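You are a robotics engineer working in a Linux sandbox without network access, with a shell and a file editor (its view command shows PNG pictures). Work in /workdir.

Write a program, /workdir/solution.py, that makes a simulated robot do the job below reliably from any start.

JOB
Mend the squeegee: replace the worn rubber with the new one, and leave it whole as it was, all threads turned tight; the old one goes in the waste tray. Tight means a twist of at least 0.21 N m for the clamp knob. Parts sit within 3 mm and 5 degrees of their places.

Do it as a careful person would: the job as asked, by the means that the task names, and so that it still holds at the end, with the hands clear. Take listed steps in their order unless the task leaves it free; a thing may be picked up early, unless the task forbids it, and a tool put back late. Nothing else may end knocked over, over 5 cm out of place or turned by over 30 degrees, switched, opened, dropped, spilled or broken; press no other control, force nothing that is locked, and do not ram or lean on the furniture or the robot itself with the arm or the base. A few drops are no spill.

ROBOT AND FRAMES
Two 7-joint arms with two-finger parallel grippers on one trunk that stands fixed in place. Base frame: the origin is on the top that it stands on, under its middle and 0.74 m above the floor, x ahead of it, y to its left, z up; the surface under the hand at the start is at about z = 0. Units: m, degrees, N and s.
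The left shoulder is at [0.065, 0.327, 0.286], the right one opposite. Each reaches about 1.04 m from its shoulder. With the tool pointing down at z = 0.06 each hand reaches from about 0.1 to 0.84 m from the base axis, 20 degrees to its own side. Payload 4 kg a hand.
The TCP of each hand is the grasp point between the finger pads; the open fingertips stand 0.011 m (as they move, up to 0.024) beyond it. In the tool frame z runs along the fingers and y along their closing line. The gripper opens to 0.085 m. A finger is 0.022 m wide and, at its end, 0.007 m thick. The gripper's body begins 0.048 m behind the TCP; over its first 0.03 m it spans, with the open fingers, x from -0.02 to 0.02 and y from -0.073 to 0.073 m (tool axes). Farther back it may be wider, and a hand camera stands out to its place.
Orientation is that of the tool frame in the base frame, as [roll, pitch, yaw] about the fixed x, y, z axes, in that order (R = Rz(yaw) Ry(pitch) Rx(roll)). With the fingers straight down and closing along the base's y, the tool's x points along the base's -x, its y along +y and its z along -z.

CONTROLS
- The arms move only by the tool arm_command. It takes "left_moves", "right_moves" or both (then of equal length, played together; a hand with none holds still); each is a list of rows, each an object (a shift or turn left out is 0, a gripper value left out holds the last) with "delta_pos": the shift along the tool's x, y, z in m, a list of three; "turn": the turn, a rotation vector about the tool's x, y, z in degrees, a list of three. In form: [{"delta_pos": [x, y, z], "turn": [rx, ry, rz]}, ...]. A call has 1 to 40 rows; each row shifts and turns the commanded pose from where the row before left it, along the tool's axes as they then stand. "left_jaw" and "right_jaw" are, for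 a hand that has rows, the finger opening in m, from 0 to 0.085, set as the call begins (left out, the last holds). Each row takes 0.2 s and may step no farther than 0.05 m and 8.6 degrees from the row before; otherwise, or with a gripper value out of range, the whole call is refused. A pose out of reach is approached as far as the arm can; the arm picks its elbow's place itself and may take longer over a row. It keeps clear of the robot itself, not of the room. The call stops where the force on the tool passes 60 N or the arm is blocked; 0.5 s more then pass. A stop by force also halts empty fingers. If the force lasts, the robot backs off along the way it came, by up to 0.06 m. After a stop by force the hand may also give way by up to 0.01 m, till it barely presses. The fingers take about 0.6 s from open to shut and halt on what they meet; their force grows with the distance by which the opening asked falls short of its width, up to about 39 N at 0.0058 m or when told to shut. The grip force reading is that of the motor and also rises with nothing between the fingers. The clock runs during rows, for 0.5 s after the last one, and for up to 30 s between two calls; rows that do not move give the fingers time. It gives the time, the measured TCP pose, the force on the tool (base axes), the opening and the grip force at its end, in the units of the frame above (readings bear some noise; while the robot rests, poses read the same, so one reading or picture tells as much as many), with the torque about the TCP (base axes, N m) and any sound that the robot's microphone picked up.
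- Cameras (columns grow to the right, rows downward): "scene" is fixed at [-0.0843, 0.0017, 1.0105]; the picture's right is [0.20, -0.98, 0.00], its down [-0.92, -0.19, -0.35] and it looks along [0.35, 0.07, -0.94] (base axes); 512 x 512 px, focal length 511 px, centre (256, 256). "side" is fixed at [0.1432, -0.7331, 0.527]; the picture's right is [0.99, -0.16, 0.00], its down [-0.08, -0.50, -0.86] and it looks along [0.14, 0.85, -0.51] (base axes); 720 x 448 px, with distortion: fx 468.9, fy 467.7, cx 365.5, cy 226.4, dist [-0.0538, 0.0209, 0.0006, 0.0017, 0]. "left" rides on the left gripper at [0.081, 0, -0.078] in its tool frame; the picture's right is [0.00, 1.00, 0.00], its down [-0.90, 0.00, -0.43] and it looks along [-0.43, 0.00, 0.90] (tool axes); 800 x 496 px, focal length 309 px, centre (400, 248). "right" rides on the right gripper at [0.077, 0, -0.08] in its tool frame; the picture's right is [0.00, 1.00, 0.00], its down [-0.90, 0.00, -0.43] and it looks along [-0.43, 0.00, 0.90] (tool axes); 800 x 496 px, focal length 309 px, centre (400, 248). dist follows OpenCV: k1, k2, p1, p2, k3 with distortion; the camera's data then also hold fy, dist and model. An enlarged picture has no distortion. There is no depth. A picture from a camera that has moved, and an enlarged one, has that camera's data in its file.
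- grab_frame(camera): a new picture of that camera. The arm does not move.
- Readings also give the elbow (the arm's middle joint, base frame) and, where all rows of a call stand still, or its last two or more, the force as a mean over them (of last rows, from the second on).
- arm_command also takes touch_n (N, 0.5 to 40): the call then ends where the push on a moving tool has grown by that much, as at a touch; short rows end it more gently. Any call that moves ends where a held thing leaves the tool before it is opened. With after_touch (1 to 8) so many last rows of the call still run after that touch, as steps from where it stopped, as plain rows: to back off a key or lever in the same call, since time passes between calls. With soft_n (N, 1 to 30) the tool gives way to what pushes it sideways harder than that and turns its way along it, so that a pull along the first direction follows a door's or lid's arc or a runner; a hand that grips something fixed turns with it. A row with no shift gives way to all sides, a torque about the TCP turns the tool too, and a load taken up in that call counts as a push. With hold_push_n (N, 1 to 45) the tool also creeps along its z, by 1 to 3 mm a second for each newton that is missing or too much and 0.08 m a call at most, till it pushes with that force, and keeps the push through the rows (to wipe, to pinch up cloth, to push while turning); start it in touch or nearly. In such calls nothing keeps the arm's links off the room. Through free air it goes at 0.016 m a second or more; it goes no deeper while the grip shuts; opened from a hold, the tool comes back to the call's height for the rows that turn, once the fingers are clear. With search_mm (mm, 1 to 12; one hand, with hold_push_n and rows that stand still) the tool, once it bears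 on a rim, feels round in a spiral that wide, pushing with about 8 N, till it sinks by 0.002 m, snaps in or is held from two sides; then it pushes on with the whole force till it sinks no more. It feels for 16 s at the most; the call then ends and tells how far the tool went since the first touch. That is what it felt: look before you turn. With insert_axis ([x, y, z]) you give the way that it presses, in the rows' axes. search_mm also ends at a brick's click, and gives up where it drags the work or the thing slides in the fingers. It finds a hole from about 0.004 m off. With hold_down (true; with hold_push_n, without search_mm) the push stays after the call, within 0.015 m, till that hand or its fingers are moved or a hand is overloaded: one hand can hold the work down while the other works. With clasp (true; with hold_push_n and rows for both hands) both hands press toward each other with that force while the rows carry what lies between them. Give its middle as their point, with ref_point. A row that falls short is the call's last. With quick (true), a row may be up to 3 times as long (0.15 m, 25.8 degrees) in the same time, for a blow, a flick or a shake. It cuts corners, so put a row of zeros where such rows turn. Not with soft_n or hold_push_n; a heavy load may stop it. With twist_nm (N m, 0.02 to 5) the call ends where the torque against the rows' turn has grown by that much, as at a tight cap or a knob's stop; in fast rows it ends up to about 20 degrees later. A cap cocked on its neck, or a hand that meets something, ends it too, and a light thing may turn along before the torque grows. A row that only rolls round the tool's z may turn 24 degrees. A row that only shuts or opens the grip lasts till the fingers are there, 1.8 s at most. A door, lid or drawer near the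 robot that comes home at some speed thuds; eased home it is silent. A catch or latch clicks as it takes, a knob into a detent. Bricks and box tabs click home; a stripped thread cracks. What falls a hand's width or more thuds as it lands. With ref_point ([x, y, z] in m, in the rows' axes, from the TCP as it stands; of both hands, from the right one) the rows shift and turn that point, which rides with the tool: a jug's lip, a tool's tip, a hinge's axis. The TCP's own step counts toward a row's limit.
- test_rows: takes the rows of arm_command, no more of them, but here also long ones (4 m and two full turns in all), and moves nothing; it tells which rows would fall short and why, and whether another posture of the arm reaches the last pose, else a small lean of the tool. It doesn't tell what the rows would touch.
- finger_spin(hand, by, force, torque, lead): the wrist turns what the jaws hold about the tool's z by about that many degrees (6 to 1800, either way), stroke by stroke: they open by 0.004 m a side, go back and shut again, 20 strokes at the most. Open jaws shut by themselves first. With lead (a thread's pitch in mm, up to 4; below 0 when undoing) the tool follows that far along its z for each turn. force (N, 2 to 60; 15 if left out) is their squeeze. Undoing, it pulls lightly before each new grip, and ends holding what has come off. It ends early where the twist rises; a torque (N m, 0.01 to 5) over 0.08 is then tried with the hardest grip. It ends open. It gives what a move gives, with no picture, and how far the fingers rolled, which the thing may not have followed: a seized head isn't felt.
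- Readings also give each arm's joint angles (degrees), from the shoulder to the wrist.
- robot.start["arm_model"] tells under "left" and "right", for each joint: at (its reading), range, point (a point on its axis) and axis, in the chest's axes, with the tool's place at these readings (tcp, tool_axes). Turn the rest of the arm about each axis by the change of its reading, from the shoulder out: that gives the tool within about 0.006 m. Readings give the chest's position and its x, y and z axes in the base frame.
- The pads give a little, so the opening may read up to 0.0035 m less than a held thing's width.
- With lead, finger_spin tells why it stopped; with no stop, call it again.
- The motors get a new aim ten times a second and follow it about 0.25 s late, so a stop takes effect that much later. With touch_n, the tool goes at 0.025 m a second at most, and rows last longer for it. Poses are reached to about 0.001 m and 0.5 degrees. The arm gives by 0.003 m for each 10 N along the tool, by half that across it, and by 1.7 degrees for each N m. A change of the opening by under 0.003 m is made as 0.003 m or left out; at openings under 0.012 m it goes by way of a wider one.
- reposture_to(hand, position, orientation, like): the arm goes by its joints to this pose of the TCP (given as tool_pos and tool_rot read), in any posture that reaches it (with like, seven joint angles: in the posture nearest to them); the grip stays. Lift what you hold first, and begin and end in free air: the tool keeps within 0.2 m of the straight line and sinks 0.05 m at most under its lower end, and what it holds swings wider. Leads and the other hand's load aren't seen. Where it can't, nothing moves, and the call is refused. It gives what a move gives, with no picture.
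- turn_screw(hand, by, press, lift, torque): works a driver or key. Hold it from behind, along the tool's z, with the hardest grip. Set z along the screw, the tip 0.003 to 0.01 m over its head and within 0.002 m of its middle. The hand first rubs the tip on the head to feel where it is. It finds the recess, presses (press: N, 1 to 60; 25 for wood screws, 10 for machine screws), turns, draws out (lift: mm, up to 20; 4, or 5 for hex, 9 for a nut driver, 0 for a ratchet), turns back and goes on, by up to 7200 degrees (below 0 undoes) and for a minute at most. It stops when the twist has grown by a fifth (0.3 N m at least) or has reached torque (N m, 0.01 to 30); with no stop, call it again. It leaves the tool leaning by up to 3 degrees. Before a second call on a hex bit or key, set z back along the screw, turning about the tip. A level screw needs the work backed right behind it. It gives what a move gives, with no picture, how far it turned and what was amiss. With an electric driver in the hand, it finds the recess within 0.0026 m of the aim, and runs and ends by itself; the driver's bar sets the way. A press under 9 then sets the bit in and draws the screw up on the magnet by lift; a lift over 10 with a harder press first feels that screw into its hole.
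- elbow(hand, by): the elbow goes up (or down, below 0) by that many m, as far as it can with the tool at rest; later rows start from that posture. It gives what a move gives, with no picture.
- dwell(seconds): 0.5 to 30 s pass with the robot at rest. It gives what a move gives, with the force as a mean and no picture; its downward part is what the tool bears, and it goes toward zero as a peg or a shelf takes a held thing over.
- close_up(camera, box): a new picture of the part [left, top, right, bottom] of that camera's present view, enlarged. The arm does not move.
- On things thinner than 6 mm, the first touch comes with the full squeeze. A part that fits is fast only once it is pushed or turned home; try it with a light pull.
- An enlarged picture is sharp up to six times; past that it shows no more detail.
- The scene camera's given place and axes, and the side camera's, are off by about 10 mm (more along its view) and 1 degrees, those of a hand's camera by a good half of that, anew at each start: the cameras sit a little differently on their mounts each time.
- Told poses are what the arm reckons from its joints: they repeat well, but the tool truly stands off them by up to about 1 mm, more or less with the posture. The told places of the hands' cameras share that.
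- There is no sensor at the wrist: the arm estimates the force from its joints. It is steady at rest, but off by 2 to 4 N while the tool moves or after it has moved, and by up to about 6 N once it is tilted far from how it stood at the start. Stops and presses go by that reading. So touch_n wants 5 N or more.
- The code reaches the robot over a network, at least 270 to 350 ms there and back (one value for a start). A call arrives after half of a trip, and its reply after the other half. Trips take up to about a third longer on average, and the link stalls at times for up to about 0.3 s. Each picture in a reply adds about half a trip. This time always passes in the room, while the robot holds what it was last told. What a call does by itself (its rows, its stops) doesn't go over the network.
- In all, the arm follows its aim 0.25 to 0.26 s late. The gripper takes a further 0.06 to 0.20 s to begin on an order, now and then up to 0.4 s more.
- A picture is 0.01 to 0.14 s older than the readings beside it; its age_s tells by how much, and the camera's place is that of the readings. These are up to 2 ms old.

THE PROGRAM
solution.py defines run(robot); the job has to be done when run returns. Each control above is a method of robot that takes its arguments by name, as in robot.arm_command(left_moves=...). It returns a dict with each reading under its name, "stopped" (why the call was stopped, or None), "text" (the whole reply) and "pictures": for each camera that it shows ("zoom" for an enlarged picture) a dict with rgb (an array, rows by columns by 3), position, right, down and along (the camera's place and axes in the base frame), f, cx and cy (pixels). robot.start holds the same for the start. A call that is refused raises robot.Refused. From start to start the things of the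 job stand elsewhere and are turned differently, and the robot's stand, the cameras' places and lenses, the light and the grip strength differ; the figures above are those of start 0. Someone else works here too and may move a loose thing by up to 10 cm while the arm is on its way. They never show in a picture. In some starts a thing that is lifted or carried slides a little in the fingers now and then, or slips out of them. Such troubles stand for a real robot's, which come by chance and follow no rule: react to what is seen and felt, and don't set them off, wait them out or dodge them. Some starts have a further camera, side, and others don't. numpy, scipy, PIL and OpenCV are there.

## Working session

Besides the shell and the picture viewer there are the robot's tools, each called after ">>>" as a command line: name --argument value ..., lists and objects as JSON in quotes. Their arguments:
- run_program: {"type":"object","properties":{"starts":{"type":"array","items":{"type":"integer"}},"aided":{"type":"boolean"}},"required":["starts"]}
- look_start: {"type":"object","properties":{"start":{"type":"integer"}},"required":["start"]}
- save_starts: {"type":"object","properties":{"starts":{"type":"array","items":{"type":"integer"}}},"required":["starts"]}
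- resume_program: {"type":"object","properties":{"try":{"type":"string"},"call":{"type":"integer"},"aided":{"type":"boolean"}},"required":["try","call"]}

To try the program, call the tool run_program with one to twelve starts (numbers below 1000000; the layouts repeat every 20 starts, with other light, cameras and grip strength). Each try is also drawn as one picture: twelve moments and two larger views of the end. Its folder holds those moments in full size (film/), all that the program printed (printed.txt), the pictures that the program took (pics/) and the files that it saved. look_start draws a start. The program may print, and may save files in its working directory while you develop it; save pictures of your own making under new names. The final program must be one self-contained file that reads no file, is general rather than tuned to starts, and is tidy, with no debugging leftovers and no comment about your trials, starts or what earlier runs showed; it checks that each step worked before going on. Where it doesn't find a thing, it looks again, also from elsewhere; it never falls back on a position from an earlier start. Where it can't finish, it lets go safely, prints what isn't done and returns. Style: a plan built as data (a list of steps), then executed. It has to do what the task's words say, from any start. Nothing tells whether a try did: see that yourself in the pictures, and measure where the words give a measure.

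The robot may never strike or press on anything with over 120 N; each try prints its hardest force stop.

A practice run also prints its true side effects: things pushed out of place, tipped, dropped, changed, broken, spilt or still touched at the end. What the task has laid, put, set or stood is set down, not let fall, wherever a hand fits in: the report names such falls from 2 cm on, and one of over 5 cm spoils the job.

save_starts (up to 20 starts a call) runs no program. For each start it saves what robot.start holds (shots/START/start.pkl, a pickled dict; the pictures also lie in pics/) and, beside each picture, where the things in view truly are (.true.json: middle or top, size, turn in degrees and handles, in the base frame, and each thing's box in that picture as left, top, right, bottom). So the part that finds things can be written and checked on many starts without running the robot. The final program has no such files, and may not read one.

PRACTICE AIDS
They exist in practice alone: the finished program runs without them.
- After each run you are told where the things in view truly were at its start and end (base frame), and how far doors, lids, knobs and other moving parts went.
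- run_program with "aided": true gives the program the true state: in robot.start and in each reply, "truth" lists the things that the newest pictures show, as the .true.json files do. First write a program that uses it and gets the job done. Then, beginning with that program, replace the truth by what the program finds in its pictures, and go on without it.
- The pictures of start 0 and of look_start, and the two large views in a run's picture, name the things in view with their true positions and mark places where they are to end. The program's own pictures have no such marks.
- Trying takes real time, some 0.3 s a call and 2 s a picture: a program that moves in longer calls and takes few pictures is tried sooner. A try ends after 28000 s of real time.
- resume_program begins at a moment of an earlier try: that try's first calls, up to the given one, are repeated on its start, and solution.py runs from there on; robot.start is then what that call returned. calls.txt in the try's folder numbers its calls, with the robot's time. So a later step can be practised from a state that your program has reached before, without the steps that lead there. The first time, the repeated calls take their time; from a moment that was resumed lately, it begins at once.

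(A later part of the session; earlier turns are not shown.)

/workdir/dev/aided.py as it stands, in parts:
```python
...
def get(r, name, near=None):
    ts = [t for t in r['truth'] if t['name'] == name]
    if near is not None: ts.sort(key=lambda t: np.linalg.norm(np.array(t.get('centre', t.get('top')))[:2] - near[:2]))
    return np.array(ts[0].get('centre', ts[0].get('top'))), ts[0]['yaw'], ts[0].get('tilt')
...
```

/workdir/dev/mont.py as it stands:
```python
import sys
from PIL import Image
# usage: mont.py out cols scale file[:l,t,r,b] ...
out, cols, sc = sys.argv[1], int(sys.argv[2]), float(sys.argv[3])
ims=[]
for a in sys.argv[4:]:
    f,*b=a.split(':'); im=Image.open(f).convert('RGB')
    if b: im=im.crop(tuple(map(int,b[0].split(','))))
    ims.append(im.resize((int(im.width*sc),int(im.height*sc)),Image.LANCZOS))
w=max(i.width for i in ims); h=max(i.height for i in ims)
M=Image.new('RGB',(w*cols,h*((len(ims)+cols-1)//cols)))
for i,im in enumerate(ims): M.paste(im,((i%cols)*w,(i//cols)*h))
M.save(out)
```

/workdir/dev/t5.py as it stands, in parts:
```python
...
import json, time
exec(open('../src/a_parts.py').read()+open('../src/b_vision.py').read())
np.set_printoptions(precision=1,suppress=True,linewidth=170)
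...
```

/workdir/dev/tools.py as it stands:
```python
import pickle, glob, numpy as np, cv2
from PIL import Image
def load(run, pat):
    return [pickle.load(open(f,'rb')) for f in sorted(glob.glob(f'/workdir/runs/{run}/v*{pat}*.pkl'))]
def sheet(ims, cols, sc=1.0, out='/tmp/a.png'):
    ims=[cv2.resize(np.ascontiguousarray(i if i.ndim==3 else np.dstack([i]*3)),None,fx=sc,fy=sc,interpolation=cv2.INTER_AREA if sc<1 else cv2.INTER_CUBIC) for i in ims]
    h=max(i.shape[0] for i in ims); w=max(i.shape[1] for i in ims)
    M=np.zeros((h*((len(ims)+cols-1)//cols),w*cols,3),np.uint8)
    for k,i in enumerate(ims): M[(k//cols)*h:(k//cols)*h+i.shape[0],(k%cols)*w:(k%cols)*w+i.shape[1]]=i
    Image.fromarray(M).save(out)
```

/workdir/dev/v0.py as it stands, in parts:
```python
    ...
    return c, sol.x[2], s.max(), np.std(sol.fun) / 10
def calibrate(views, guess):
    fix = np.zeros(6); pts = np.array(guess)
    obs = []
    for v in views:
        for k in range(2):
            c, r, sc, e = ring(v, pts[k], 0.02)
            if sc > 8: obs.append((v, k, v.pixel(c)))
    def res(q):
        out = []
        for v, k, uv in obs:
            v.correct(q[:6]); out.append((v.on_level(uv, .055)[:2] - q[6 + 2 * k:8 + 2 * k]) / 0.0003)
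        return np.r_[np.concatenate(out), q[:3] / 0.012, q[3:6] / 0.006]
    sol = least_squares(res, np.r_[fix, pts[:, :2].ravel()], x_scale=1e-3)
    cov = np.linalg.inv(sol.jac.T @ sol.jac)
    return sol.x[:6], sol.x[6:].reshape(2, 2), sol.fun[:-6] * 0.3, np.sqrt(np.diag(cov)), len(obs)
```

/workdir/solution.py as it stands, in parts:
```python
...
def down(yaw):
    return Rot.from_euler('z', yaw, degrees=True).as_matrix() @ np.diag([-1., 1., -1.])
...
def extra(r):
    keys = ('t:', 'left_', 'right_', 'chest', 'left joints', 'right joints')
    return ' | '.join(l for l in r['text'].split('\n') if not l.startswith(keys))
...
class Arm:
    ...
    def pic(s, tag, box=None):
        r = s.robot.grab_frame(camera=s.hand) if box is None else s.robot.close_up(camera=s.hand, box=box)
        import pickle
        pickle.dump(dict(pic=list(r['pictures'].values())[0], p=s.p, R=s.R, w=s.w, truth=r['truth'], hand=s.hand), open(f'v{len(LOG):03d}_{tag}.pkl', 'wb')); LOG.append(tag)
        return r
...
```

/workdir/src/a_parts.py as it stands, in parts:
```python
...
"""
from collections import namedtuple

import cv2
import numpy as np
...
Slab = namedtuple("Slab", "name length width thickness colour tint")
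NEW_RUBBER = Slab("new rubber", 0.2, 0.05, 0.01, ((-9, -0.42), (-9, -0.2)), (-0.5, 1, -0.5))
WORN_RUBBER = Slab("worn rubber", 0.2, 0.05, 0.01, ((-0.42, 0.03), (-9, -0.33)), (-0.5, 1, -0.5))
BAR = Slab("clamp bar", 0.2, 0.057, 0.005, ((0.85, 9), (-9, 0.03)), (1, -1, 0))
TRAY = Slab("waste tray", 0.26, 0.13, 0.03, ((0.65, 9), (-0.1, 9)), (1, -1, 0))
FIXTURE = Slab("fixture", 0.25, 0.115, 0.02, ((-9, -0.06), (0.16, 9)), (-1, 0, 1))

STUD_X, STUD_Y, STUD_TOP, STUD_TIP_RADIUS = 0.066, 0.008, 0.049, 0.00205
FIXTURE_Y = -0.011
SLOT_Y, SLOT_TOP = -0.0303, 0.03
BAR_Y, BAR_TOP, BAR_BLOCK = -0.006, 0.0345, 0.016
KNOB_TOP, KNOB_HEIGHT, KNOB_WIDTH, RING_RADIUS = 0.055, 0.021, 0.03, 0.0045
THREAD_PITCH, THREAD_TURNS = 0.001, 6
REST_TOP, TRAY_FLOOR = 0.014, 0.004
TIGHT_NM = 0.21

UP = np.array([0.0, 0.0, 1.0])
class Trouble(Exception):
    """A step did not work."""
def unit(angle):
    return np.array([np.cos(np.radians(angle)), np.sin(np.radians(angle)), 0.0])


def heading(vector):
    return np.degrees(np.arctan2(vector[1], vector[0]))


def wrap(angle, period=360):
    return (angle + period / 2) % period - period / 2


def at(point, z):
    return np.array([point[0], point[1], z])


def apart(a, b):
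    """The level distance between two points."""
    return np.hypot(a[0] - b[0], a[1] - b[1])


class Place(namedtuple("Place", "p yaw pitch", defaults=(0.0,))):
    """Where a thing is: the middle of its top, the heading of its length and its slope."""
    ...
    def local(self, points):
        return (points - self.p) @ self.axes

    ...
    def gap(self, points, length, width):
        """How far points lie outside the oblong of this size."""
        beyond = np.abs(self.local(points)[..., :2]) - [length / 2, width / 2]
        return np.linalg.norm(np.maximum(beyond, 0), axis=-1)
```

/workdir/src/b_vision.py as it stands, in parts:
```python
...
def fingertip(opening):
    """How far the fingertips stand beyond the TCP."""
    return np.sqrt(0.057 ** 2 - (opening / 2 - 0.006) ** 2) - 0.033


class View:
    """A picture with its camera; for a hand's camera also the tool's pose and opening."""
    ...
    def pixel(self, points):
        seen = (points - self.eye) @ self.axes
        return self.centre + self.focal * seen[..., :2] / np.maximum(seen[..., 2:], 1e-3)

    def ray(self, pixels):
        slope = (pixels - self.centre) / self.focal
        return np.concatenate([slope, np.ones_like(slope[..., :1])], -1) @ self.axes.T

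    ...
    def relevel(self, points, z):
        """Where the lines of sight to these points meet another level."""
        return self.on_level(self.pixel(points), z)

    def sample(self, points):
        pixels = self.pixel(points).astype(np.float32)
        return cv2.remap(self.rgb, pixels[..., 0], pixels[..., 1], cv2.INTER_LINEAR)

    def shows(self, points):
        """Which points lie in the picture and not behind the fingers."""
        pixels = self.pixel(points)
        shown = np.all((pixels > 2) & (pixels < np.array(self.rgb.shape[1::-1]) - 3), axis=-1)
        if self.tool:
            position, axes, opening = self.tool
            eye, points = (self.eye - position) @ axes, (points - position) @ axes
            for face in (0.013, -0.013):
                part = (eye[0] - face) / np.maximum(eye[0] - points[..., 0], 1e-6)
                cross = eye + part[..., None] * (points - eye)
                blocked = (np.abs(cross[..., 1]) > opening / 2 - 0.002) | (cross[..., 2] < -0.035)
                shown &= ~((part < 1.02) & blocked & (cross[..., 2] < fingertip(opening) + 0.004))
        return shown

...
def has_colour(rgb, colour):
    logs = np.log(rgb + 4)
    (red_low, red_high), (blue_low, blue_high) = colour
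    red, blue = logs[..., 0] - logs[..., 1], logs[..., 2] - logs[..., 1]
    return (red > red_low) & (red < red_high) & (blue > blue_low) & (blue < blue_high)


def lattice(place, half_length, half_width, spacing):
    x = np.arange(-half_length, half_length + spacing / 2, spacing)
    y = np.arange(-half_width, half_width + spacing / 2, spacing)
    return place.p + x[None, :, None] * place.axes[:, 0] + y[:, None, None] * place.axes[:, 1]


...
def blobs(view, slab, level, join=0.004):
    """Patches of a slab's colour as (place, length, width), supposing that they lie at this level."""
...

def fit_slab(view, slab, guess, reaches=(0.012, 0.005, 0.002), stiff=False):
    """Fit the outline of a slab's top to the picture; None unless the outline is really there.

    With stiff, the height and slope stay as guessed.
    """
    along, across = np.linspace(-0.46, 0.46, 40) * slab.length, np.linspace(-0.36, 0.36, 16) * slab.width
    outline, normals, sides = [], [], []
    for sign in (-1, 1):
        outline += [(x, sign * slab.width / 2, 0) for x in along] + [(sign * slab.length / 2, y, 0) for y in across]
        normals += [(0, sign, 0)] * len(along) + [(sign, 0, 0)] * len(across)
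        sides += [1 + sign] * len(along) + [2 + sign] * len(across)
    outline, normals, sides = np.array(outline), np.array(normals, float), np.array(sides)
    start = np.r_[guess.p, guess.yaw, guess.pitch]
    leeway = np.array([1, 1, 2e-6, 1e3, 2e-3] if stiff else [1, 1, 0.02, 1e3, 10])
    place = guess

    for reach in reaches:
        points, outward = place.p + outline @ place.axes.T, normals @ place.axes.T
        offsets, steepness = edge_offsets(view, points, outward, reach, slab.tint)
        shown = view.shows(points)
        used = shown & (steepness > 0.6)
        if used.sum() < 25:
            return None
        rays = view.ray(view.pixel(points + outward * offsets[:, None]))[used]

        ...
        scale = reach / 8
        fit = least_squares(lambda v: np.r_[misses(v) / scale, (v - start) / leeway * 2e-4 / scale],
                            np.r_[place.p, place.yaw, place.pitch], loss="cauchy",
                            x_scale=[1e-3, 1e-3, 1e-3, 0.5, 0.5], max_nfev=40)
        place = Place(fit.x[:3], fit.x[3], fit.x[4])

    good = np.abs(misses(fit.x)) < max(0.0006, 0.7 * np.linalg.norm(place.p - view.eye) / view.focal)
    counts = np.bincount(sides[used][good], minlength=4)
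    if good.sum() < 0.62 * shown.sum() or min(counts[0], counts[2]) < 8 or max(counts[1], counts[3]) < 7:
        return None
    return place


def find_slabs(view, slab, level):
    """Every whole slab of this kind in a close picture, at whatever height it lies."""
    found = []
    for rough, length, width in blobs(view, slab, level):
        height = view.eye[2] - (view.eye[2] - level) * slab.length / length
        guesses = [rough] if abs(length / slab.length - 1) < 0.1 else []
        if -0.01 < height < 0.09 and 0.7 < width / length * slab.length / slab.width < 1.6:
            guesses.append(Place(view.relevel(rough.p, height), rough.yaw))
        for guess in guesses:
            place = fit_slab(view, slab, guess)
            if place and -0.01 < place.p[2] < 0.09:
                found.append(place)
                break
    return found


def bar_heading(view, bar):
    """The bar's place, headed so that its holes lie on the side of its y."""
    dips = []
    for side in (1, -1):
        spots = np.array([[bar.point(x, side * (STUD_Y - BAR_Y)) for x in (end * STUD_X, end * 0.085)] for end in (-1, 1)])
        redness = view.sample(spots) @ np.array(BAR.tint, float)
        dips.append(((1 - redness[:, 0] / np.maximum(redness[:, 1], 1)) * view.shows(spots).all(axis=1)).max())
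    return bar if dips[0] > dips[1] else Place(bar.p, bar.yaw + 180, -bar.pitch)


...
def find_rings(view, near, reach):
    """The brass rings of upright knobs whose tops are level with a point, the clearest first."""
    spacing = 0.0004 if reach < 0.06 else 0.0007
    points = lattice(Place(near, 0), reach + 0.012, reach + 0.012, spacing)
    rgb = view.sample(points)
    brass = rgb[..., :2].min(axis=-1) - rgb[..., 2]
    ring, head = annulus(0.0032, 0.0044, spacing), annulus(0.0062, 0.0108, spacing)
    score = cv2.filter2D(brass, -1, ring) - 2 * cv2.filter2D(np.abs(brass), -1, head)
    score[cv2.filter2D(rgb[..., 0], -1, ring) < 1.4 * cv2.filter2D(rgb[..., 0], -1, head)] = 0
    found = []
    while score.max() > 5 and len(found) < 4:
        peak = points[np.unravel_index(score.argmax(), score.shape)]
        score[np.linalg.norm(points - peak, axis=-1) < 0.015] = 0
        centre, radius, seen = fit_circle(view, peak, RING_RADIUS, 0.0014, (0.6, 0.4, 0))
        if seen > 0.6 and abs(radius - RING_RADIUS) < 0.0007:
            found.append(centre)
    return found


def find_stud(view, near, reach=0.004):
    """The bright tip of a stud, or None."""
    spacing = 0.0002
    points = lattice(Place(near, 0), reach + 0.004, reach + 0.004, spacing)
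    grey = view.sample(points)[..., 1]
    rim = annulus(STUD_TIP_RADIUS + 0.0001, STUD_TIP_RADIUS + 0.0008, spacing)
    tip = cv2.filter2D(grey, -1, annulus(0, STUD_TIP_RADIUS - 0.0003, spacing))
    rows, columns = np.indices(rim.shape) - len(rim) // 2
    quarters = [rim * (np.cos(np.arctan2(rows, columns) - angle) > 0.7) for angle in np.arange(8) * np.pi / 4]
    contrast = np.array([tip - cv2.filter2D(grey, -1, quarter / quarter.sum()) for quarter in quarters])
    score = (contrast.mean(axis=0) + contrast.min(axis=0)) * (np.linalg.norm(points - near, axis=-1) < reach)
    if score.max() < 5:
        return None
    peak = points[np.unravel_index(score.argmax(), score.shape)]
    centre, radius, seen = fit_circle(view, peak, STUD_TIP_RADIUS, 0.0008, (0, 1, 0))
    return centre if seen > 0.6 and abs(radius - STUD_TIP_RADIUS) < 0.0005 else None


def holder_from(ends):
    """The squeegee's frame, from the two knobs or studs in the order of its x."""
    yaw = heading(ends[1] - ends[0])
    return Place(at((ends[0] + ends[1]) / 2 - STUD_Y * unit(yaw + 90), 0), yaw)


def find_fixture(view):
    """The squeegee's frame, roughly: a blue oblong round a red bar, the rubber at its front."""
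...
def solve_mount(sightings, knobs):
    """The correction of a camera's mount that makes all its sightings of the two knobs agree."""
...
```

```bash
cd /workdir; python3 - <<'E'
import pickle, json, glob, numpy as np
for s in range(20):
    d=pickle.load(open(f'shots/{s}/start.pkl','rb'))
    T={t['name']:t for f in glob.glob(f'shots/{s}/pics/*.true.json') for t in json.load(open(f))['things']}
    g=lambda n:(T[n].get('centre',T[n].get('top'))[:2],int(T[n]['yaw'])) if n in T else None
    print(s,'F',g('squeegee holder'),'N',g('new rubber'),'T',g('waste'),'Lf',g('squeegee leaflet'),'L',np.round(d['left_tool_pos'],2),'R',np.round(d['right_tool_pos'],2),[n for n in T if n not in('squeegee holder','new rubber','waste','waste tray','squeegee leaflet','clamp bar','clamp knob','ribbed rest','worn rubber')])
E
ls pics | head; python3 dev/mont.py /tmp/b.png 2 1.6 shots/1/pics/000_scene.png:100,0,420,230 shots/5/pics/000_scene.png:100,0,420,230
```

```text
0 F ([0.32, 0.11], -90) N ([0.199, 0.39], -66) T ([0.233, -0.19], -80) Lf ([0.567, 0.121], -71) L [0.41 0.36 0.33] R [ 0.38 -0.03  0.27] []
1 F ([0.37, 0.01], -90) N ([0.316, 0.317], -113) T ([0.355, -0.339], -109) Lf ([0.612, -0.05], -101) L [0.42 0.18 0.34] R [ 0.48 -0.26  0.34] ['carton']
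2 F ([0.32, 0.06], -90) N ([0.231, 0.309], -112) T ([0.391, -0.296], -85) Lf ([0.543, 0.152], -91) L [0.49 0.35 0.29] R [ 0.44 -0.13  0.33] []
3 F ([0.37, 0.11], -90) N ([0.308, 0.435], -79) T ([0.249, -0.219], -96) Lf ([0.576, 0.003], -91) L [0.49 0.39 0.34] R [ 0.54 -0.09  0.26] ['carton']
4 F ([0.37, -0.04], -90) N ([0.392, 0.301], -54) T ([0.286, -0.376], -58) Lf ([0.582, -0.104], -99) L [0.44 0.12 0.34] R [ 0.46 -0.29  0.35] []
5 F ([0.37, 0.01], -90) N ([0.333, 0.325], -112) T ([0.275, -0.326], -109) Lf ([0.658, 0.008], -109) L [0.43 0.17 0.34] R [ 0.43 -0.17  0.34] []
6 F ([0.37, 0.06], -90) N ([0.287, 0.347], -119) T ([0.288, -0.287], -117) Lf ([0.666, 0.08], -76) L [0.41 0.21 0.36] R [ 0.45 -0.08  0.36] []
7 F ([0.59, 0.02], 0) N ([0.357, -0.089], 10) T ([0.864, -0.089], -23) Lf ([0.516, 0.273], -11) L [0.43 0.15 0.28] R [ 0.43 -0.16  0.32] []
8 F ([0.37, 0.06], -90) N ([0.31, 0.363], -115) T ([0.315, -0.24], -71) Lf ([0.563, -0.02], -94) L [0.51 0.31 0.31] R [ 0.37 -0.05  0.33] []
9 F ([0.37, 0.01], -90) N ([0.277, 0.278], -104) T ([0.258, -0.278], -79) Lf ([0.573, 0.073], -97) L [0.43 0.16 0.36] R [ 0.5  -0.21  0.25] ['carton']
10 F ([0.32, 0.01], -90) N ([0.303, 0.29], -82) T ([0.208, -0.304], -91) Lf ([0.619, -0.055], -90) L [0.41 0.21 0.28] R [ 0.5  -0.21  0.29] ['carton']
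11 F ([0.37, -0.09], -90) N ([0.248, 0.231], -99) T ([0.455, -0.414], -78) Lf ([0.594, -0.009], -106) L [0.45 0.08 0.35] R [ 0.48 -0.36  0.26] ['carton']
12 F ([0.37, -0.09], -90) N ([0.393, 0.247], -127) T ([0.298, -0.415], -87) Lf ([0.635, -0.05], -97) L [0.54 0.04 0.3 ] R [ 0.44 -0.32  0.28] ['carton']
13 F ([0.27, -0.04], -90) N ([0.148, 0.202], -96) T ([0.267, -0.357], -101) Lf ([0.513, 0.058], -88) L [0.36 0.09 0.35] R [ 0.46 -0.29  0.27] ['carton']
14 F ([0.22, -0.04], -90) N ([0.262, 0.215], -80) T ([0.244, -0.355], -89) Lf ([0.454, -0.063], -91) L [0.37 0.08 0.35] R [ 0.56 -0.4   0.25] ['carton']
15 F ([0.32, -0.04], -90) N ([0.219, 0.254], -70) T ([0.379, -0.399], -57) Lf ([0.59, 0.049], -99) L [0.45 0.09 0.28] R [ 0.46 -0.29  0.29] ['carton']
16 F ([0.27, 0.06], -90) N ([0.183, 0.34], -92) T ([0.317, -0.245], -122) Lf ([0.576, -0.048], -89) L [0.47 0.27 0.27] R [ 0.45 -0.09  0.27] ['carton']
17 F ([0.32, -0.04], -90) N ([0.281, 0.285], -77) T ([0.242, -0.38], -84) Lf ([0.554, -0.073], -89) L [0.37 0.08 0.34] R [ 0.47 -0.28  0.34] ['carton']
18 F ([0.32, 0.01], -90) N ([0.277, 0.335], -86) T ([0.447, -0.318], -58) Lf ([0.501, 0.131], -84) L [0.4  0.22 0.36] R [ 0.5  -0.21  0.29] ['carton']
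19 F ([0.37, -0.04], -90) N ([0.333, 0.227], -119) T ([0.251, -0.304], -71) Lf ([0.649, -0.004], -75) L [0.43 0.15 0.29] R [ 0.48 -0.26  0.29] ['carton']
```

```bash
cd /workdir/dev; python3 -c "
from tools import *
ims=[]
for run in ('009_start0','009_start7'):
    for t in ('stud','after_worn'):
        for x in load(run,t): ims.append(x['pic']['rgb']); print(run,t,x['p'],x['w'])
sheet(ims,3,0.7)
"
```

```text
009_start0 stud [0.3284 0.0457 0.0991] 0.0404
009_start0 stud [0.3283 0.1764 0.0999] 0.0424
009_start0 after_worn [ 0.2335 -0.1898  0.11  ] 0.066
009_start7 stud [0.6548 0.0394 0.1011] 0.0403
009_start7 stud [0.5266 0.0023 0.0956] 0.0424
009_start7 after_worn [ 0.7464 -0.0574  0.0814] 0.0659
```

View /tmp/a.png

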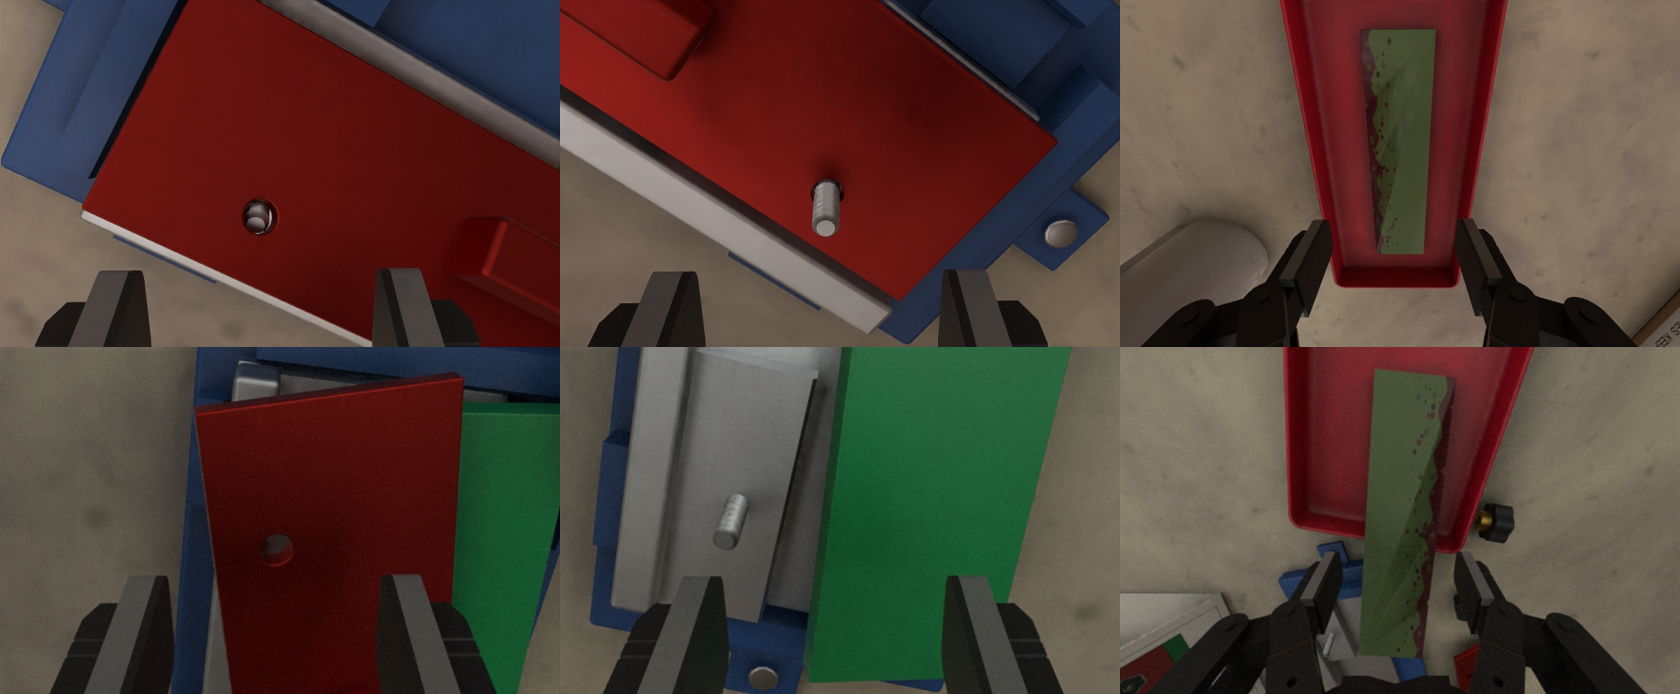

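View /tmp/b.png

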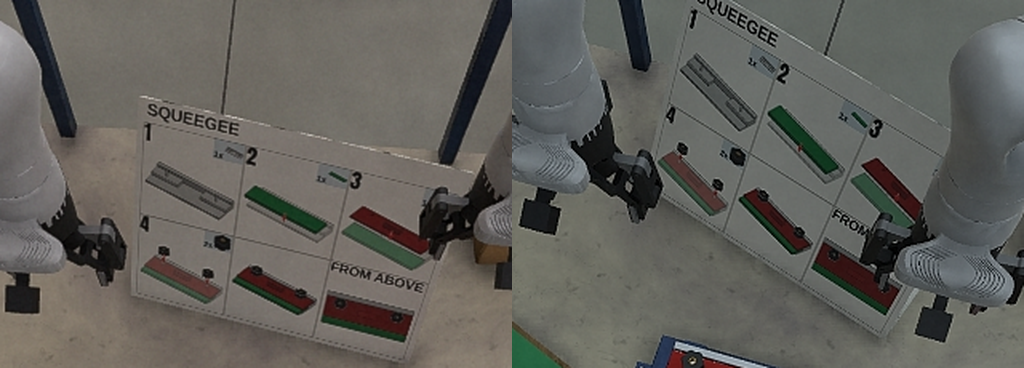

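```bash
cd /workdir/src; python3 - <<'E'
import re
a=open('a_parts.py').read()
a=a.replace('''WORN_RUBBER = Slab("worn rubber", 0.2, 0.05, 0.01, ((-0.42, 0.03), (-9, -0.33)), (-0.5, 1, -0.5))''','''WORN_RUBBER = Slab("worn rubber", 0.2, 0.05, 0.01, ((-0.42, 0.03), (-9, -0.33)), (0, 0, -1))''')
a=a.replace('''FIXTURE = Slab("fixture", 0.25, 0.115, 0.02, ((-9, -0.06), (0.16, 9)), (-1, 0, 1))
''','''FIXTURE = Slab("fixture", 0.3, 0.115, 0.02, ((-9, -0.06), (0.16, 9)), None)
KNOB = Slab("knob", 0.033, 0.033, 0.021, None, None)

# How a part is gripped: its width there, the opening on the way in, how far the fingertips go
# below its top, how far off its middle they take it, and the turn after which it is the same.
Grip = namedtuple("Grip", "width opening depth aside period")

KNOB_GRIP = Grip(0.03, 0.046, 0.0125, 0.0, 60)
BAR_GRIP = Grip(0.014, 0.04, -0.003, 0.008, 180)
RUBBER_GRIP = Grip(0.048, 0.066, 0.0085, 0.008, 180)
''')
a=a.replace('''BAR_Y, BAR_TOP, BAR_BLOCK = -0.006, 0.0345, 0.016
KNOB_TOP, KNOB_HEIGHT, KNOB_WIDTH, RING_RADIUS = 0.055, 0.021, 0.03, 0.0045
THREAD_PITCH, THREAD_TURNS = 0.001, 6
REST_TOP, TRAY_FLOOR = 0.014, 0.004
TIGHT_NM = 0.21
''','''BAR_Y, BAR_TOP = -0.006, 0.0345
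KNOB_TOP, KNOB_LOOSE_TOP, RING_RADIUS = 0.055, 0.0615, 0.00445
THREAD_PITCH, THREAD_TURNS = 0.001, 6
REST_TOP, REST_WIDTH, TRAY_FLOOR = 0.014, 0.07, 0.004
TIGHT_NM = 0.21
''')
open('a_parts.py','w').write(a)

b=open('b_vision.py').read()
b=b.replace("(cross[..., 2] < -0.035)","(cross[..., 2] < -0.044)")
b=b.replace('''def fit_slab(view, slab, guess, reaches=(0.012, 0.005, 0.002), stiff=False):
    """Fit the outline of a slab's top to the picture; None unless the outline is really there.

    With stiff, the height and slope stay as guessed.
    """''','''def fit_slab(view, slab, guess, stiff=False, ends=True):
    """Fit the outline of a slab's top to the picture; None unless the outline is really there.

    With stiff, the height and slope stay as guessed. Without ends, the long sides are enough.
    """''')
b=b.replace("for reach in reaches:","for reach in (0.012, 0.005, 0.002):")
b=b.replace('''    if good.sum() < 0.62 * shown.sum() or min(counts[0], counts[2]) < 8 or max(counts[1], counts[3]) < 7:
        return None
    return place''','''    whole = min(counts[0], counts[2]) >= 8 and (max(counts[1], counts[3]) >= 7 or not ends)
    return place if whole and good.sum() > 0.62 * shown.sum() else None''')
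i=b.index('def find_slabs'); j=b.index('def bar_heading')
b=b[:i]+'''def rough_slabs(view, slab, level):
    """Patches of about a slab's size, of which a part may be hidden."""
    return [place for place, length, width in blobs(view, slab, level)
            if 0.55 < length / slab.length < 1.3 and 0.72 < width / slab.width < 1.45]


def find_slabs(view, slab, last):
    """Every slab of this kind in a close picture, at whatever height it lies."""
    guesses, level = [last], last.p[2]
    for rough, length, _ in blobs(view, slab, level):
        height = view.eye[2] - (view.eye[2] - level) * slab.length / length
        guesses += [Place(rough.point(end * (slab.length - length) / 2, 0), rough.yaw) for end in (-1, 1)]
        if -0.01 < height < 0.09:
            guesses.append(Place(view.relevel(rough.p, height), rough.yaw))
    fits = [fit_slab(view, slab, guess, stiff=slab is TRAY) for guess in guesses]
    return [place for place in fits if place and -0.005 < place.p[2] < 0.08]


'''+b[j:]
b=b.replace('''    """The brass rings of upright knobs whose tops are level with a point, the clearest first."""''','''    """The brass rings of upright knobs whose tops are about level with a point, the clearest first."""''')
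b=b.replace('''def find_stud(view''','''def find_knobs(views, near, reach):
    """The tops of upright knobs, at whatever height, where two views' lines of sight to a ring meet."""
    rays = [[view.ray(view.pixel(ring)) for level in (near[2], KNOB.thickness, 0.045, KNOB_LOOSE_TOP)
             for ring in find_rings(view, at(near, level), reach)] for view in views]
    found = []
    for first, second in product(*rays):
        lengths = np.linalg.lstsq(np.c_[first, -second], views[1].eye - views[0].eye, rcond=None)[0]
        one, other = views[0].eye + first * lengths[0], views[1].eye + second * lengths[1]
        if np.linalg.norm(one - other) < 0.0015 and 0.015 < one[2] < 0.08:
            found.append((one + other) / 2)
    return found


def find_stud(view''')
open('b_vision.py','w').write(b)
a=open('a_parts.py').read().replace("from collections import namedtuple\n","from collections import namedtuple\nfrom itertools import product\n")
open('a_parts.py','w').write(a)
E
cat > c_motion.py <<'E'


# ------------------------------------------------------------------------------------- moving

SHOULDER, WRIST_LENGTH = np.array([0.065, 0.327, 0.286]), 0.3095
PERCH_RADIUS, PERCH_Z, TRAVEL_Z = 0.33, 0.36, 0.11
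STROKE = 120
STILL = {"delta_pos": [0.0, 0.0, 0.0]}


class Pose(namedtuple("Pose", "p yaw tilt", defaults=(0.0,))):
    """A pose of a tool that points down. Its camera looks towards the yaw, which is not wrapped."""

    @property
    def axes(self):
        return Rotation.from_euler("ZY", [self.yaw, 180 + self.tilt], degrees=True).as_matrix()

    def shifted(self, shift):
        return self._replace(p=self.p + shift)

    def turned(self, angle):
        return self._replace(yaw=self.yaw + angle)

    def raised(self, z):
        return self._replace(p=at(self.p, max(self.p[2], z)))

    def near(self, other, distance, angle):
        turn = max(abs(self.yaw - other.yaw), abs(self.tilt - other.tilt))
        return np.linalg.norm(self.p - other.p) < distance and turn < angle


class Hand:
    """One arm with its gripper and camera. Every move starts from the measured pose."""

    def __init__(self, robot, name):
        self.robot, self.name = robot, name
        self.side = 1 if name == "left" else -1
        self.shoulder = SHOULDER * [1, self.side, 1]
        self.pose = Pose(None, 0.0)
        self.correction = np.zeros(6)
        self.perched = False
        self.read(robot.start)
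        self.look()

    def read(self, reply):
        self.axes = Rotation.from_euler("xyz", reply[f"{self.name}_tool_rot"], degrees=True).as_matrix()
        yaw = self.pose.yaw + wrap(heading(self.axes[:, 1]) - 90 - self.pose.yaw)
        tilt = np.degrees(np.arctan2(-self.axes[:, 2] @ unit(yaw), -self.axes[2, 2]))
        self.pose = Pose(np.array(reply[f"{self.name}_tool_pos"]), yaw, tilt)
        self.opening = reply[f"{self.name}_grip_width"]
        self.twist = reply[f"{self.name}_ft_torque"][2]
        return reply

    def look(self, around=None, margin=0.03):
        """A view from this hand's camera, enlarged round some points if they are given."""
        if around is None:
            picture = self.read(self.robot.grab_frame(camera=self.name))["pictures"][self.name]
            self.lens = picture["f"], np.array(picture["rgb"].shape[1::-1])
        else:
            reply = self.robot.close_up(camera=self.name, box=self.box(around, margin))
            picture = self.read(reply)["pictures"]["zoom"]
        view = View(picture, self.correction, (self.pose.p, self.axes, self.opening))
        self.mount = (view.eye - self.pose.p) @ self.axes, self.axes.T @ view.axes
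        return view

    def box(self, points, margin):
        focal, size = self.lens
        seen = ((np.atleast_2d(points) - self.pose.p) @ self.axes - self.mount[0]) @ self.mount[1]
        depth = np.maximum(seen[:, 2:], 0.05)
        pixels = np.clip(size / 2 + focal * seen[:, :2] / depth, 40, size - 40)
        border = np.maximum(focal * margin / depth, 40)
        corners = np.r_[np.maximum((pixels - border).min(axis=0), 0), np.minimum((pixels + border).max(axis=0), size)]
        return [int(value) for value in corners]

    def bearing(self, point):
        return heading(point - self.shoulder)

    def strain(self, pose):
        """How awkward a pose is for this arm; infinite where it is surely out of reach."""
        tilt = np.radians(pose.tilt)
        wrist = pose.p + WRIST_LENGTH * (np.sin(tilt) * unit(pose.yaw) + np.cos(tilt) * UP)
        stretch = np.linalg.norm(wrist - self.shoulder)
        wind = self.side * (pose.yaw - self.bearing(wrist)) - 180
        if not (0.245 < stretch < 0.73 and -190 < wind < 160):
            return np.inf
        return (max(0.3 - stretch, stretch - 0.68, 0) / 0.02) ** 2 + (max(-135 - wind, wind - 80, 0) / 25) ** 2

    def perch(self, bearing):
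        """A pose high over everything, on a circle round the shoulder."""
        return Pose(at(self.shoulder + PERCH_RADIUS * unit(bearing), PERCH_Z), bearing + self.side * 120)

    def arc(self, first, last):
        return [self.perch(bearing) for bearing in np.linspace(first, last, int(abs(last - first) / 40) + 2)]

    def route(self, start, goal, height, perched=False):
        """The poses on the way to a goal: up to a height, across and down."""
        if perched:
            return self.arc(self.bearing(start.p), self.bearing(goal.p)) + [goal.raised(height), goal]
        if goal._replace(p=at(goal.p, start.p[2])).near(start, 0.008, 8):
            return [goal]
        return [start.raised(height), goal.raised(height), goal]

    def rows(self, poses, step, turn=7.5):
        rows, last, position, axes = [], self.pose, self.pose.p, self.axes
        for pose in poses:
            angle = np.hypot(pose.yaw - last.yaw, pose.tilt - last.tilt)
            count = int(max(np.linalg.norm(pose.p - last.p) / step, angle / turn)) + 1
            for part in np.arange(1, count + 1) / count:
                between = Pose(*[old + (new - old) * part for old, new in zip(last, pose)])
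                rows.append({"delta_pos": ((between.p - position) @ axes).tolist(),
                             "turn": Rotation.from_matrix(axes.T @ between.axes).as_rotvec(degrees=True).tolist()})
                position, axes = between.p, between.axes
            last = pose
        return rows

    def can_reach(self, goals):
        """Whether the arm can visit these poses one after the other."""
        poses = [self.pose]
        for goal in goals:
            poses += self.route(poses[-1], goal, TRAVEL_Z, self.perched and len(poses) == 1)
        poses = [pose for last, pose in zip(poses, poses[1:]) if not pose.near(last, 0.002, 1)]
        try:
            reply = self.robot.test_rows(**{f"{self.name}_moves": self.rows(poses, 1.0, 90) or [STILL]})
        except self.robot.Refused:
            return False
        return "fall short" not in reply["text"]

    def play(self, rows, jaw=None, **options):
        """Run rows; returns why they were stopped, if they were."""
        options[f"{self.name}_moves"] = rows
        if jaw is not None:
            options[f"{self.name}_jaw"] = jaw
        return self.read(self.robot.arm_command(**options))["stopped"]

    def move(self, pose, step=0.04, jaw=None):
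        rows = self.rows([pose], step)
        for first in range(0, len(rows), 22):
            stopped = self.play(rows[first:first + 22], jaw)
            if stopped:
                raise Trouble(f"the {self.name} hand was stopped: {stopped}")
        if not self.pose.near(pose, 0.015, 5):
            raise Trouble(f"the {self.name} hand fell short of its goal")

    def settle(self, pose):
        """Move to a pose as exactly as the arm can."""
        for _ in range(4):
            if self.pose.near(pose, 0.0003, 0.2):
                break
            self.move(pose, 0.02)

    def travel(self, goal, height=TRAVEL_Z, step=0.04, jaw=None):
        poses, self.perched = self.route(self.pose, goal, height, self.perched), False
        for pose in poses:
            if not self.pose.near(pose, 0.004, 1):
                self.move(pose, step)
        if jaw is not None and abs(self.opening - jaw) > 0.003:
            self.set_jaw(jaw)

    def retire(self, bearing):
        """Go up and out of the way."""
        poses = [] if self.perched else [self.pose.raised(TRAVEL_Z)]
        for pose in poses + self.arc(self.bearing(self.pose.p), bearing):
            if not self.pose.near(pose, 0.01, 3):
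                self.move(pose, 0.045)
        self.perched = True

    def lower(self, pose, force, step):
        """Go down to a pose till something bears; returns the height that is left."""
        for _ in range(4):
            before = self.pose.p[2]
            if not self.play(self.rows([pose], step)[:40], touch_n=force) or before - self.pose.p[2] < 0.001:
                break
            if self.pose.p[2] - pose.p[2] < 0.006:
                break
        return self.pose.p[2] - pose.p[2]

    def set_jaw(self, opening):
        self.play([STILL], opening)

    def roll(self, angle, jaw=None, rise=0.0):
        """Turn about the tool's axis; a positive angle undoes a thread."""
        count = int(np.ceil(abs(angle) / 24))
        rows = [{"delta_pos": [0.0, 0.0, -rise / count], "turn": [0.0, 0.0, -angle / count]}] * count
        stopped = self.play([STILL] * (jaw is not None) + rows, jaw)
        if stopped:
            raise Trouble(f"the {self.name} hand was stopped: {stopped}")

    def stroke(self, angle):
        """Shut on a knob, turn it along its thread, open and go back; returns the twist that was felt."""
        self.roll(angle, 0.0, THREAD_PITCH * angle / 360)
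        twist, width = self.twist, self.opening
        self.roll(-angle, KNOB_GRIP.opening - 0.004)
        if abs(width - KNOB_GRIP.width) > 0.005:
            raise Trouble("the fingers missed the knob")
        return twist
E
cat > d_job.py <<'E'


# ------------------------------------------------------------------------------------ the job

HOVER, SET_DOWN, CARRY_BOTTOM, LOOK_Z = 0.055, 0.024, 0.062, 0.18
TILTS = (0, 10, 20, 28, 35)
NUDGES = ((0, 0), (0, 0), (1, 0), (-1, 0), (0, 1), (0, -1))
ATTEMPTS = 8

Transfer = namedtuple("Transfer", "cost hand take put goal")


class Part:
    """A loose thing, where it was last seen and, while it is held, where it sits in the tool."""

    def __init__(self, name, shape, grip=None):
        self.name, self.shape, self.grip = name, shape, grip
        self.place = None
        self.in_tool = None

    def grasp(self, place, yaw, tilt=0.0):
        """The tool's pose that holds this part at a place."""
        lean = np.radians(tilt)
        rise = fingertip(self.grip.width) * np.cos(lean) + 0.011 * abs(np.sin(lean)) - self.grip.depth
        return Pose(place.p - self.grip.aside * unit(yaw) + rise * UP, yaw, tilt)

    def fix_in(self, hand, place):
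        self.place = place
        self.in_tool = (place.p - hand.pose.p) @ hand.axes, hand.axes.T @ place.axes[:, 0]

    def follow(self, hand):
        """Bring the place of a held part up to date with its hand."""
        length = hand.axes @ self.in_tool[1]
        self.place = Place(hand.pose.p + hand.axes @ self.in_tool[0], heading(length), -np.degrees(np.arcsin(length[2])))

    def lies_at(self, goal, distance, height=0.0025):
        turn = 0 if self.shape is KNOB else wrap(self.place.yaw - goal.yaw, 360 if self.shape is BAR else 180)
        return (apart(self.place.p, goal.p) < distance and abs(self.place.p[2] - goal.p[2]) < height
                and abs(turn) < 3 and abs(self.place.pitch) < 1.5)


class Bench:
    """Two hands and what they know of the things on the bench: finding, reaching and carrying."""

    def __init__(self, robot):
        self.robot = robot
        self.both = [Hand(robot, "right"), Hand(robot, "left")]
        self.hands, self.working, self.held = [], None, None
        self.holder = self.rest = self.scene = None
        self.scene_error = np.zeros(3)
        self.knobs = [Part("first knob", KNOB, KNOB_GRIP), Part("second knob", KNOB, KNOB_GRIP)]
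        self.bar = Part(BAR.name, BAR, BAR_GRIP)
        self.worn = Part(WORN_RUBBER.name, WORN_RUBBER, RUBBER_GRIP)
        self.new = Part(NEW_RUBBER.name, NEW_RUBBER, RUBBER_GRIP)
        self.tray = Part(TRAY.name, TRAY)

    def on_holder(self, x, y, z):
        return Place(self.holder.point(x, y, z), self.holder.yaw)

    def on_stud(self, knob, z):
        return self.on_holder((2 * self.knobs.index(knob) - 1) * STUD_X, STUD_Y, z)

    def on_fixture(self, part):
        return self.on_holder(0, FIXTURE_Y, 0).gap(part.place.p, FIXTURE.length, FIXTURE.width) == 0

    # Taking turns

    def retire(self):
        """Take the working hand out of the way."""
        if self.working:
            self.working.retire(self.working.side * 75)
        self.working = None

    def use(self, hand):
        if hand is not self.working:
            self.retire()
        self.working = hand

    def choose(self, transfers, poses):
        """The easiest transfer whose poses its arm confirms."""
        ranked = sorted((t for t in transfers if np.isfinite(t.cost)),
                        key=lambda t: t.cost + 1.5 * (t.hand is not self.working))
        for hand in dict.fromkeys(t.hand for t in ranked):
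            self.use(hand)
            for transfer in [t for t in ranked if t.hand is hand][:40]:
                if hand.can_reach(poses(transfer)):
                    return transfer
        raise Trouble("no hand reaches there")

    def stances(self, hand, part, place, tilt, sweep=0):
        """The grasps of a part at a place with their costs; a sweep is a stroke that must follow."""
        period = 15 if sweep else part.grip.period
        for yaw in wrap(place.yaw, period) + np.arange(-360, 361, period):
            pose = part.grasp(place, yaw, tilt)
            cost = max(hand.strain(pose), hand.strain(pose.turned(sweep)), hand.strain(pose.shifted(0.1 * UP)))
            if sweep:
                cost += (wrap(yaw + sweep / 2 - self.holder.yaw - 90) / 90) ** 2
            if np.isfinite(cost):
                yield cost + tilt / 20, pose

    def plan_transfer(self, part, goals, sweeps=(0, 0), hands=None):
        """Choose the hand, the grasp and one of the goals, given as (cost, place)."""
        transfers = []
        for hand, tilt in product(hands or self.hands, (0,) if part.shape is KNOB else TILTS):
            takes = list(self.stances(hand, part, part.place, tilt, sweeps[0]))
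            for goal_cost, goal in goals:
                for (first, take), (second, put) in product(takes, self.stances(hand, part, goal, tilt, sweeps[1])):
                    turn = put.yaw - take.yaw - sweeps[0]
                    if part.shape is not BAR or abs(wrap(turn - goal.yaw + part.place.yaw)) < 90:
                        way = abs(turn) / 60 + abs(take.yaw - hand.pose.yaw) / 400
                        transfers.append(Transfer(goal_cost + first + second + way, hand, take, put, goal))
        return self.choose(transfers, lambda t: [t.take, t.take.turned(sweeps[0]), t.put, t.put.turned(sweeps[1])])

    def free_spots(self, part):
        """Clear places on the bench before the fixture, as (cost, place), the best first."""
        taken = [(self.on_holder(0, FIXTURE_Y, 0), FIXTURE.length, FIXTURE.width),
                 (self.rest, NEW_RUBBER.length, REST_WIDTH), (self.tray.place, TRAY.length, TRAY.width)]
        feet = [at(hand.shoulder, 0) for hand in self.both]
        ground = np.vstack([place.corners(*size) for place, *size in taken] + feet)
        taken += [(Place(foot, 0), 0.2, 0.24) for foot in feet] + [(Place(np.zeros(3), 0), 0.17, 0.12)]
        taken += [(other.place, other.shape.length, other.shape.width)
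                  for other in [*self.knobs, self.bar, self.worn, self.new] if other is not part]
        if part.shape is KNOB and self.on_fixture(self.bar):
            taken += [(spot, BAR.length, BAR.width) for _, spot in self.free_spots(self.bar)[:1]]

        centres = lattice(self.on_holder(0, -0.16, 0), 0.3, 0.15, 0.01).reshape(-1, 3)
        outline = lattice(Place(np.zeros(3), self.holder.yaw), part.shape.length / 2, part.shape.width / 2, 0.011)
        points = centres[:, None] + outline.reshape(-1, 3)
        room = np.min([place.gap(points, *size).min(axis=1) for place, *size in taken], axis=0)
        planes = ConvexHull(ground[:, :2]).equations
        inside = (centres[:, :2] @ planes[:, :2].T + planes[:, 2]).max(axis=1) < -0.02
        colours = np.log(self.scene.sample(points + self.scene_error) + 4)
        colours -= np.median(colours[room > 0], axis=(0, 1))
        clutter = ((np.ptp(colours, axis=-1) > 0.25) | (np.abs(colours[..., 1]) > 0.6)).mean(axis=1)
        costs = (np.linalg.norm(centres - self.holder.p, axis=1) / 0.1 + 3 * clutter
                 + (np.maximum(0.045 - room, 0) / 0.02) ** 2)
        costs[~inside | (room < (0.022 if part.shape is KNOB else 0.012))] = np.inf

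        spots = []
        while np.isfinite(costs.min()) and len(spots) < 6:
            best = centres[costs.argmin()]
            spots.append((costs.min(), Place(at(best, part.shape.thickness), self.holder.yaw)))
            costs[np.linalg.norm(centres - best, axis=1) < 0.045] = np.inf
        return spots

    # Finding

    def scene_view(self):
        return View(self.robot.grab_frame(camera="scene")["pictures"]["scene"])

    def wide_views(self, near):
        """Views from over a point, of the whole scene and from over the fixture, with their errors."""
        for point in (near, None, self.holder.point(0, -0.1)):
            if point is None:
                self.retire()
                self.scene = self.scene_view()
                yield self.scene, self.scene_error
                continue
            for hand in sorted(self.hands, key=lambda hand: hand is not self.working):
                poses = [Pose(at(point, 0.22), self.holder.yaw + turn) for turn in range(-450, 451, 90)]
                for pose in sorted(poses, key=lambda pose: abs(pose.yaw - hand.pose.yaw)):
                    if hand.strain(pose) < 2 and self.holder.local(pose.p)[1] < 0.03:
                        self.use(hand)
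                        if hand.can_reach([pose]):
                            hand.travel(pose, jaw=0.085)
                            yield hand.look(), np.zeros(3)

    def search(self, part, level=None):
        """Find a part roughly, looking from one place after another."""
        last = part.place.p if part.place else self.holder.point(0, 0, level)
        for view, error in self.wide_views(last if part.place else None):
            if part.shape is KNOB:
                rings = [ring for z in (KNOB.thickness, 0.05) for ring in find_rings(view, at(last, z), 0.16)]
                found = [Place(ring, part.place.yaw) for ring in rings if not self.is_other_knob(part, ring, 0.025)]
            else:
                found = rough_slabs(view, part.shape, last[2])
            found = [place for place in found if apart(place.p, last) < (0.25 if part.place else 0.6)]
            if found:
                place = min(found, key=lambda place: apart(place.p, last))
                part.place = Place(place.p - error, place.yaw)
                return
        raise Trouble(f"the {part.name} was not found")

    def is_other_knob(self, knob, point, distance):
        return any(apart(other.place.p, point) < distance for other in self.knobs if other is not knob)

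    def sight(self, hand, part):
        """The exact place of a part under the hand, or None."""
        last = part.place
        if part.shape is KNOB:
            pose, views = hand.pose, []
            for aside in (0.035, 0.0):
                away = np.sign(pose.axes[:, 1] @ -unit(self.holder.yaw + 90)) or 1
                hand.move(pose.shifted(pose.axes[:, 1] * aside * away))
                views.append(hand.look(last.p, 0.045))
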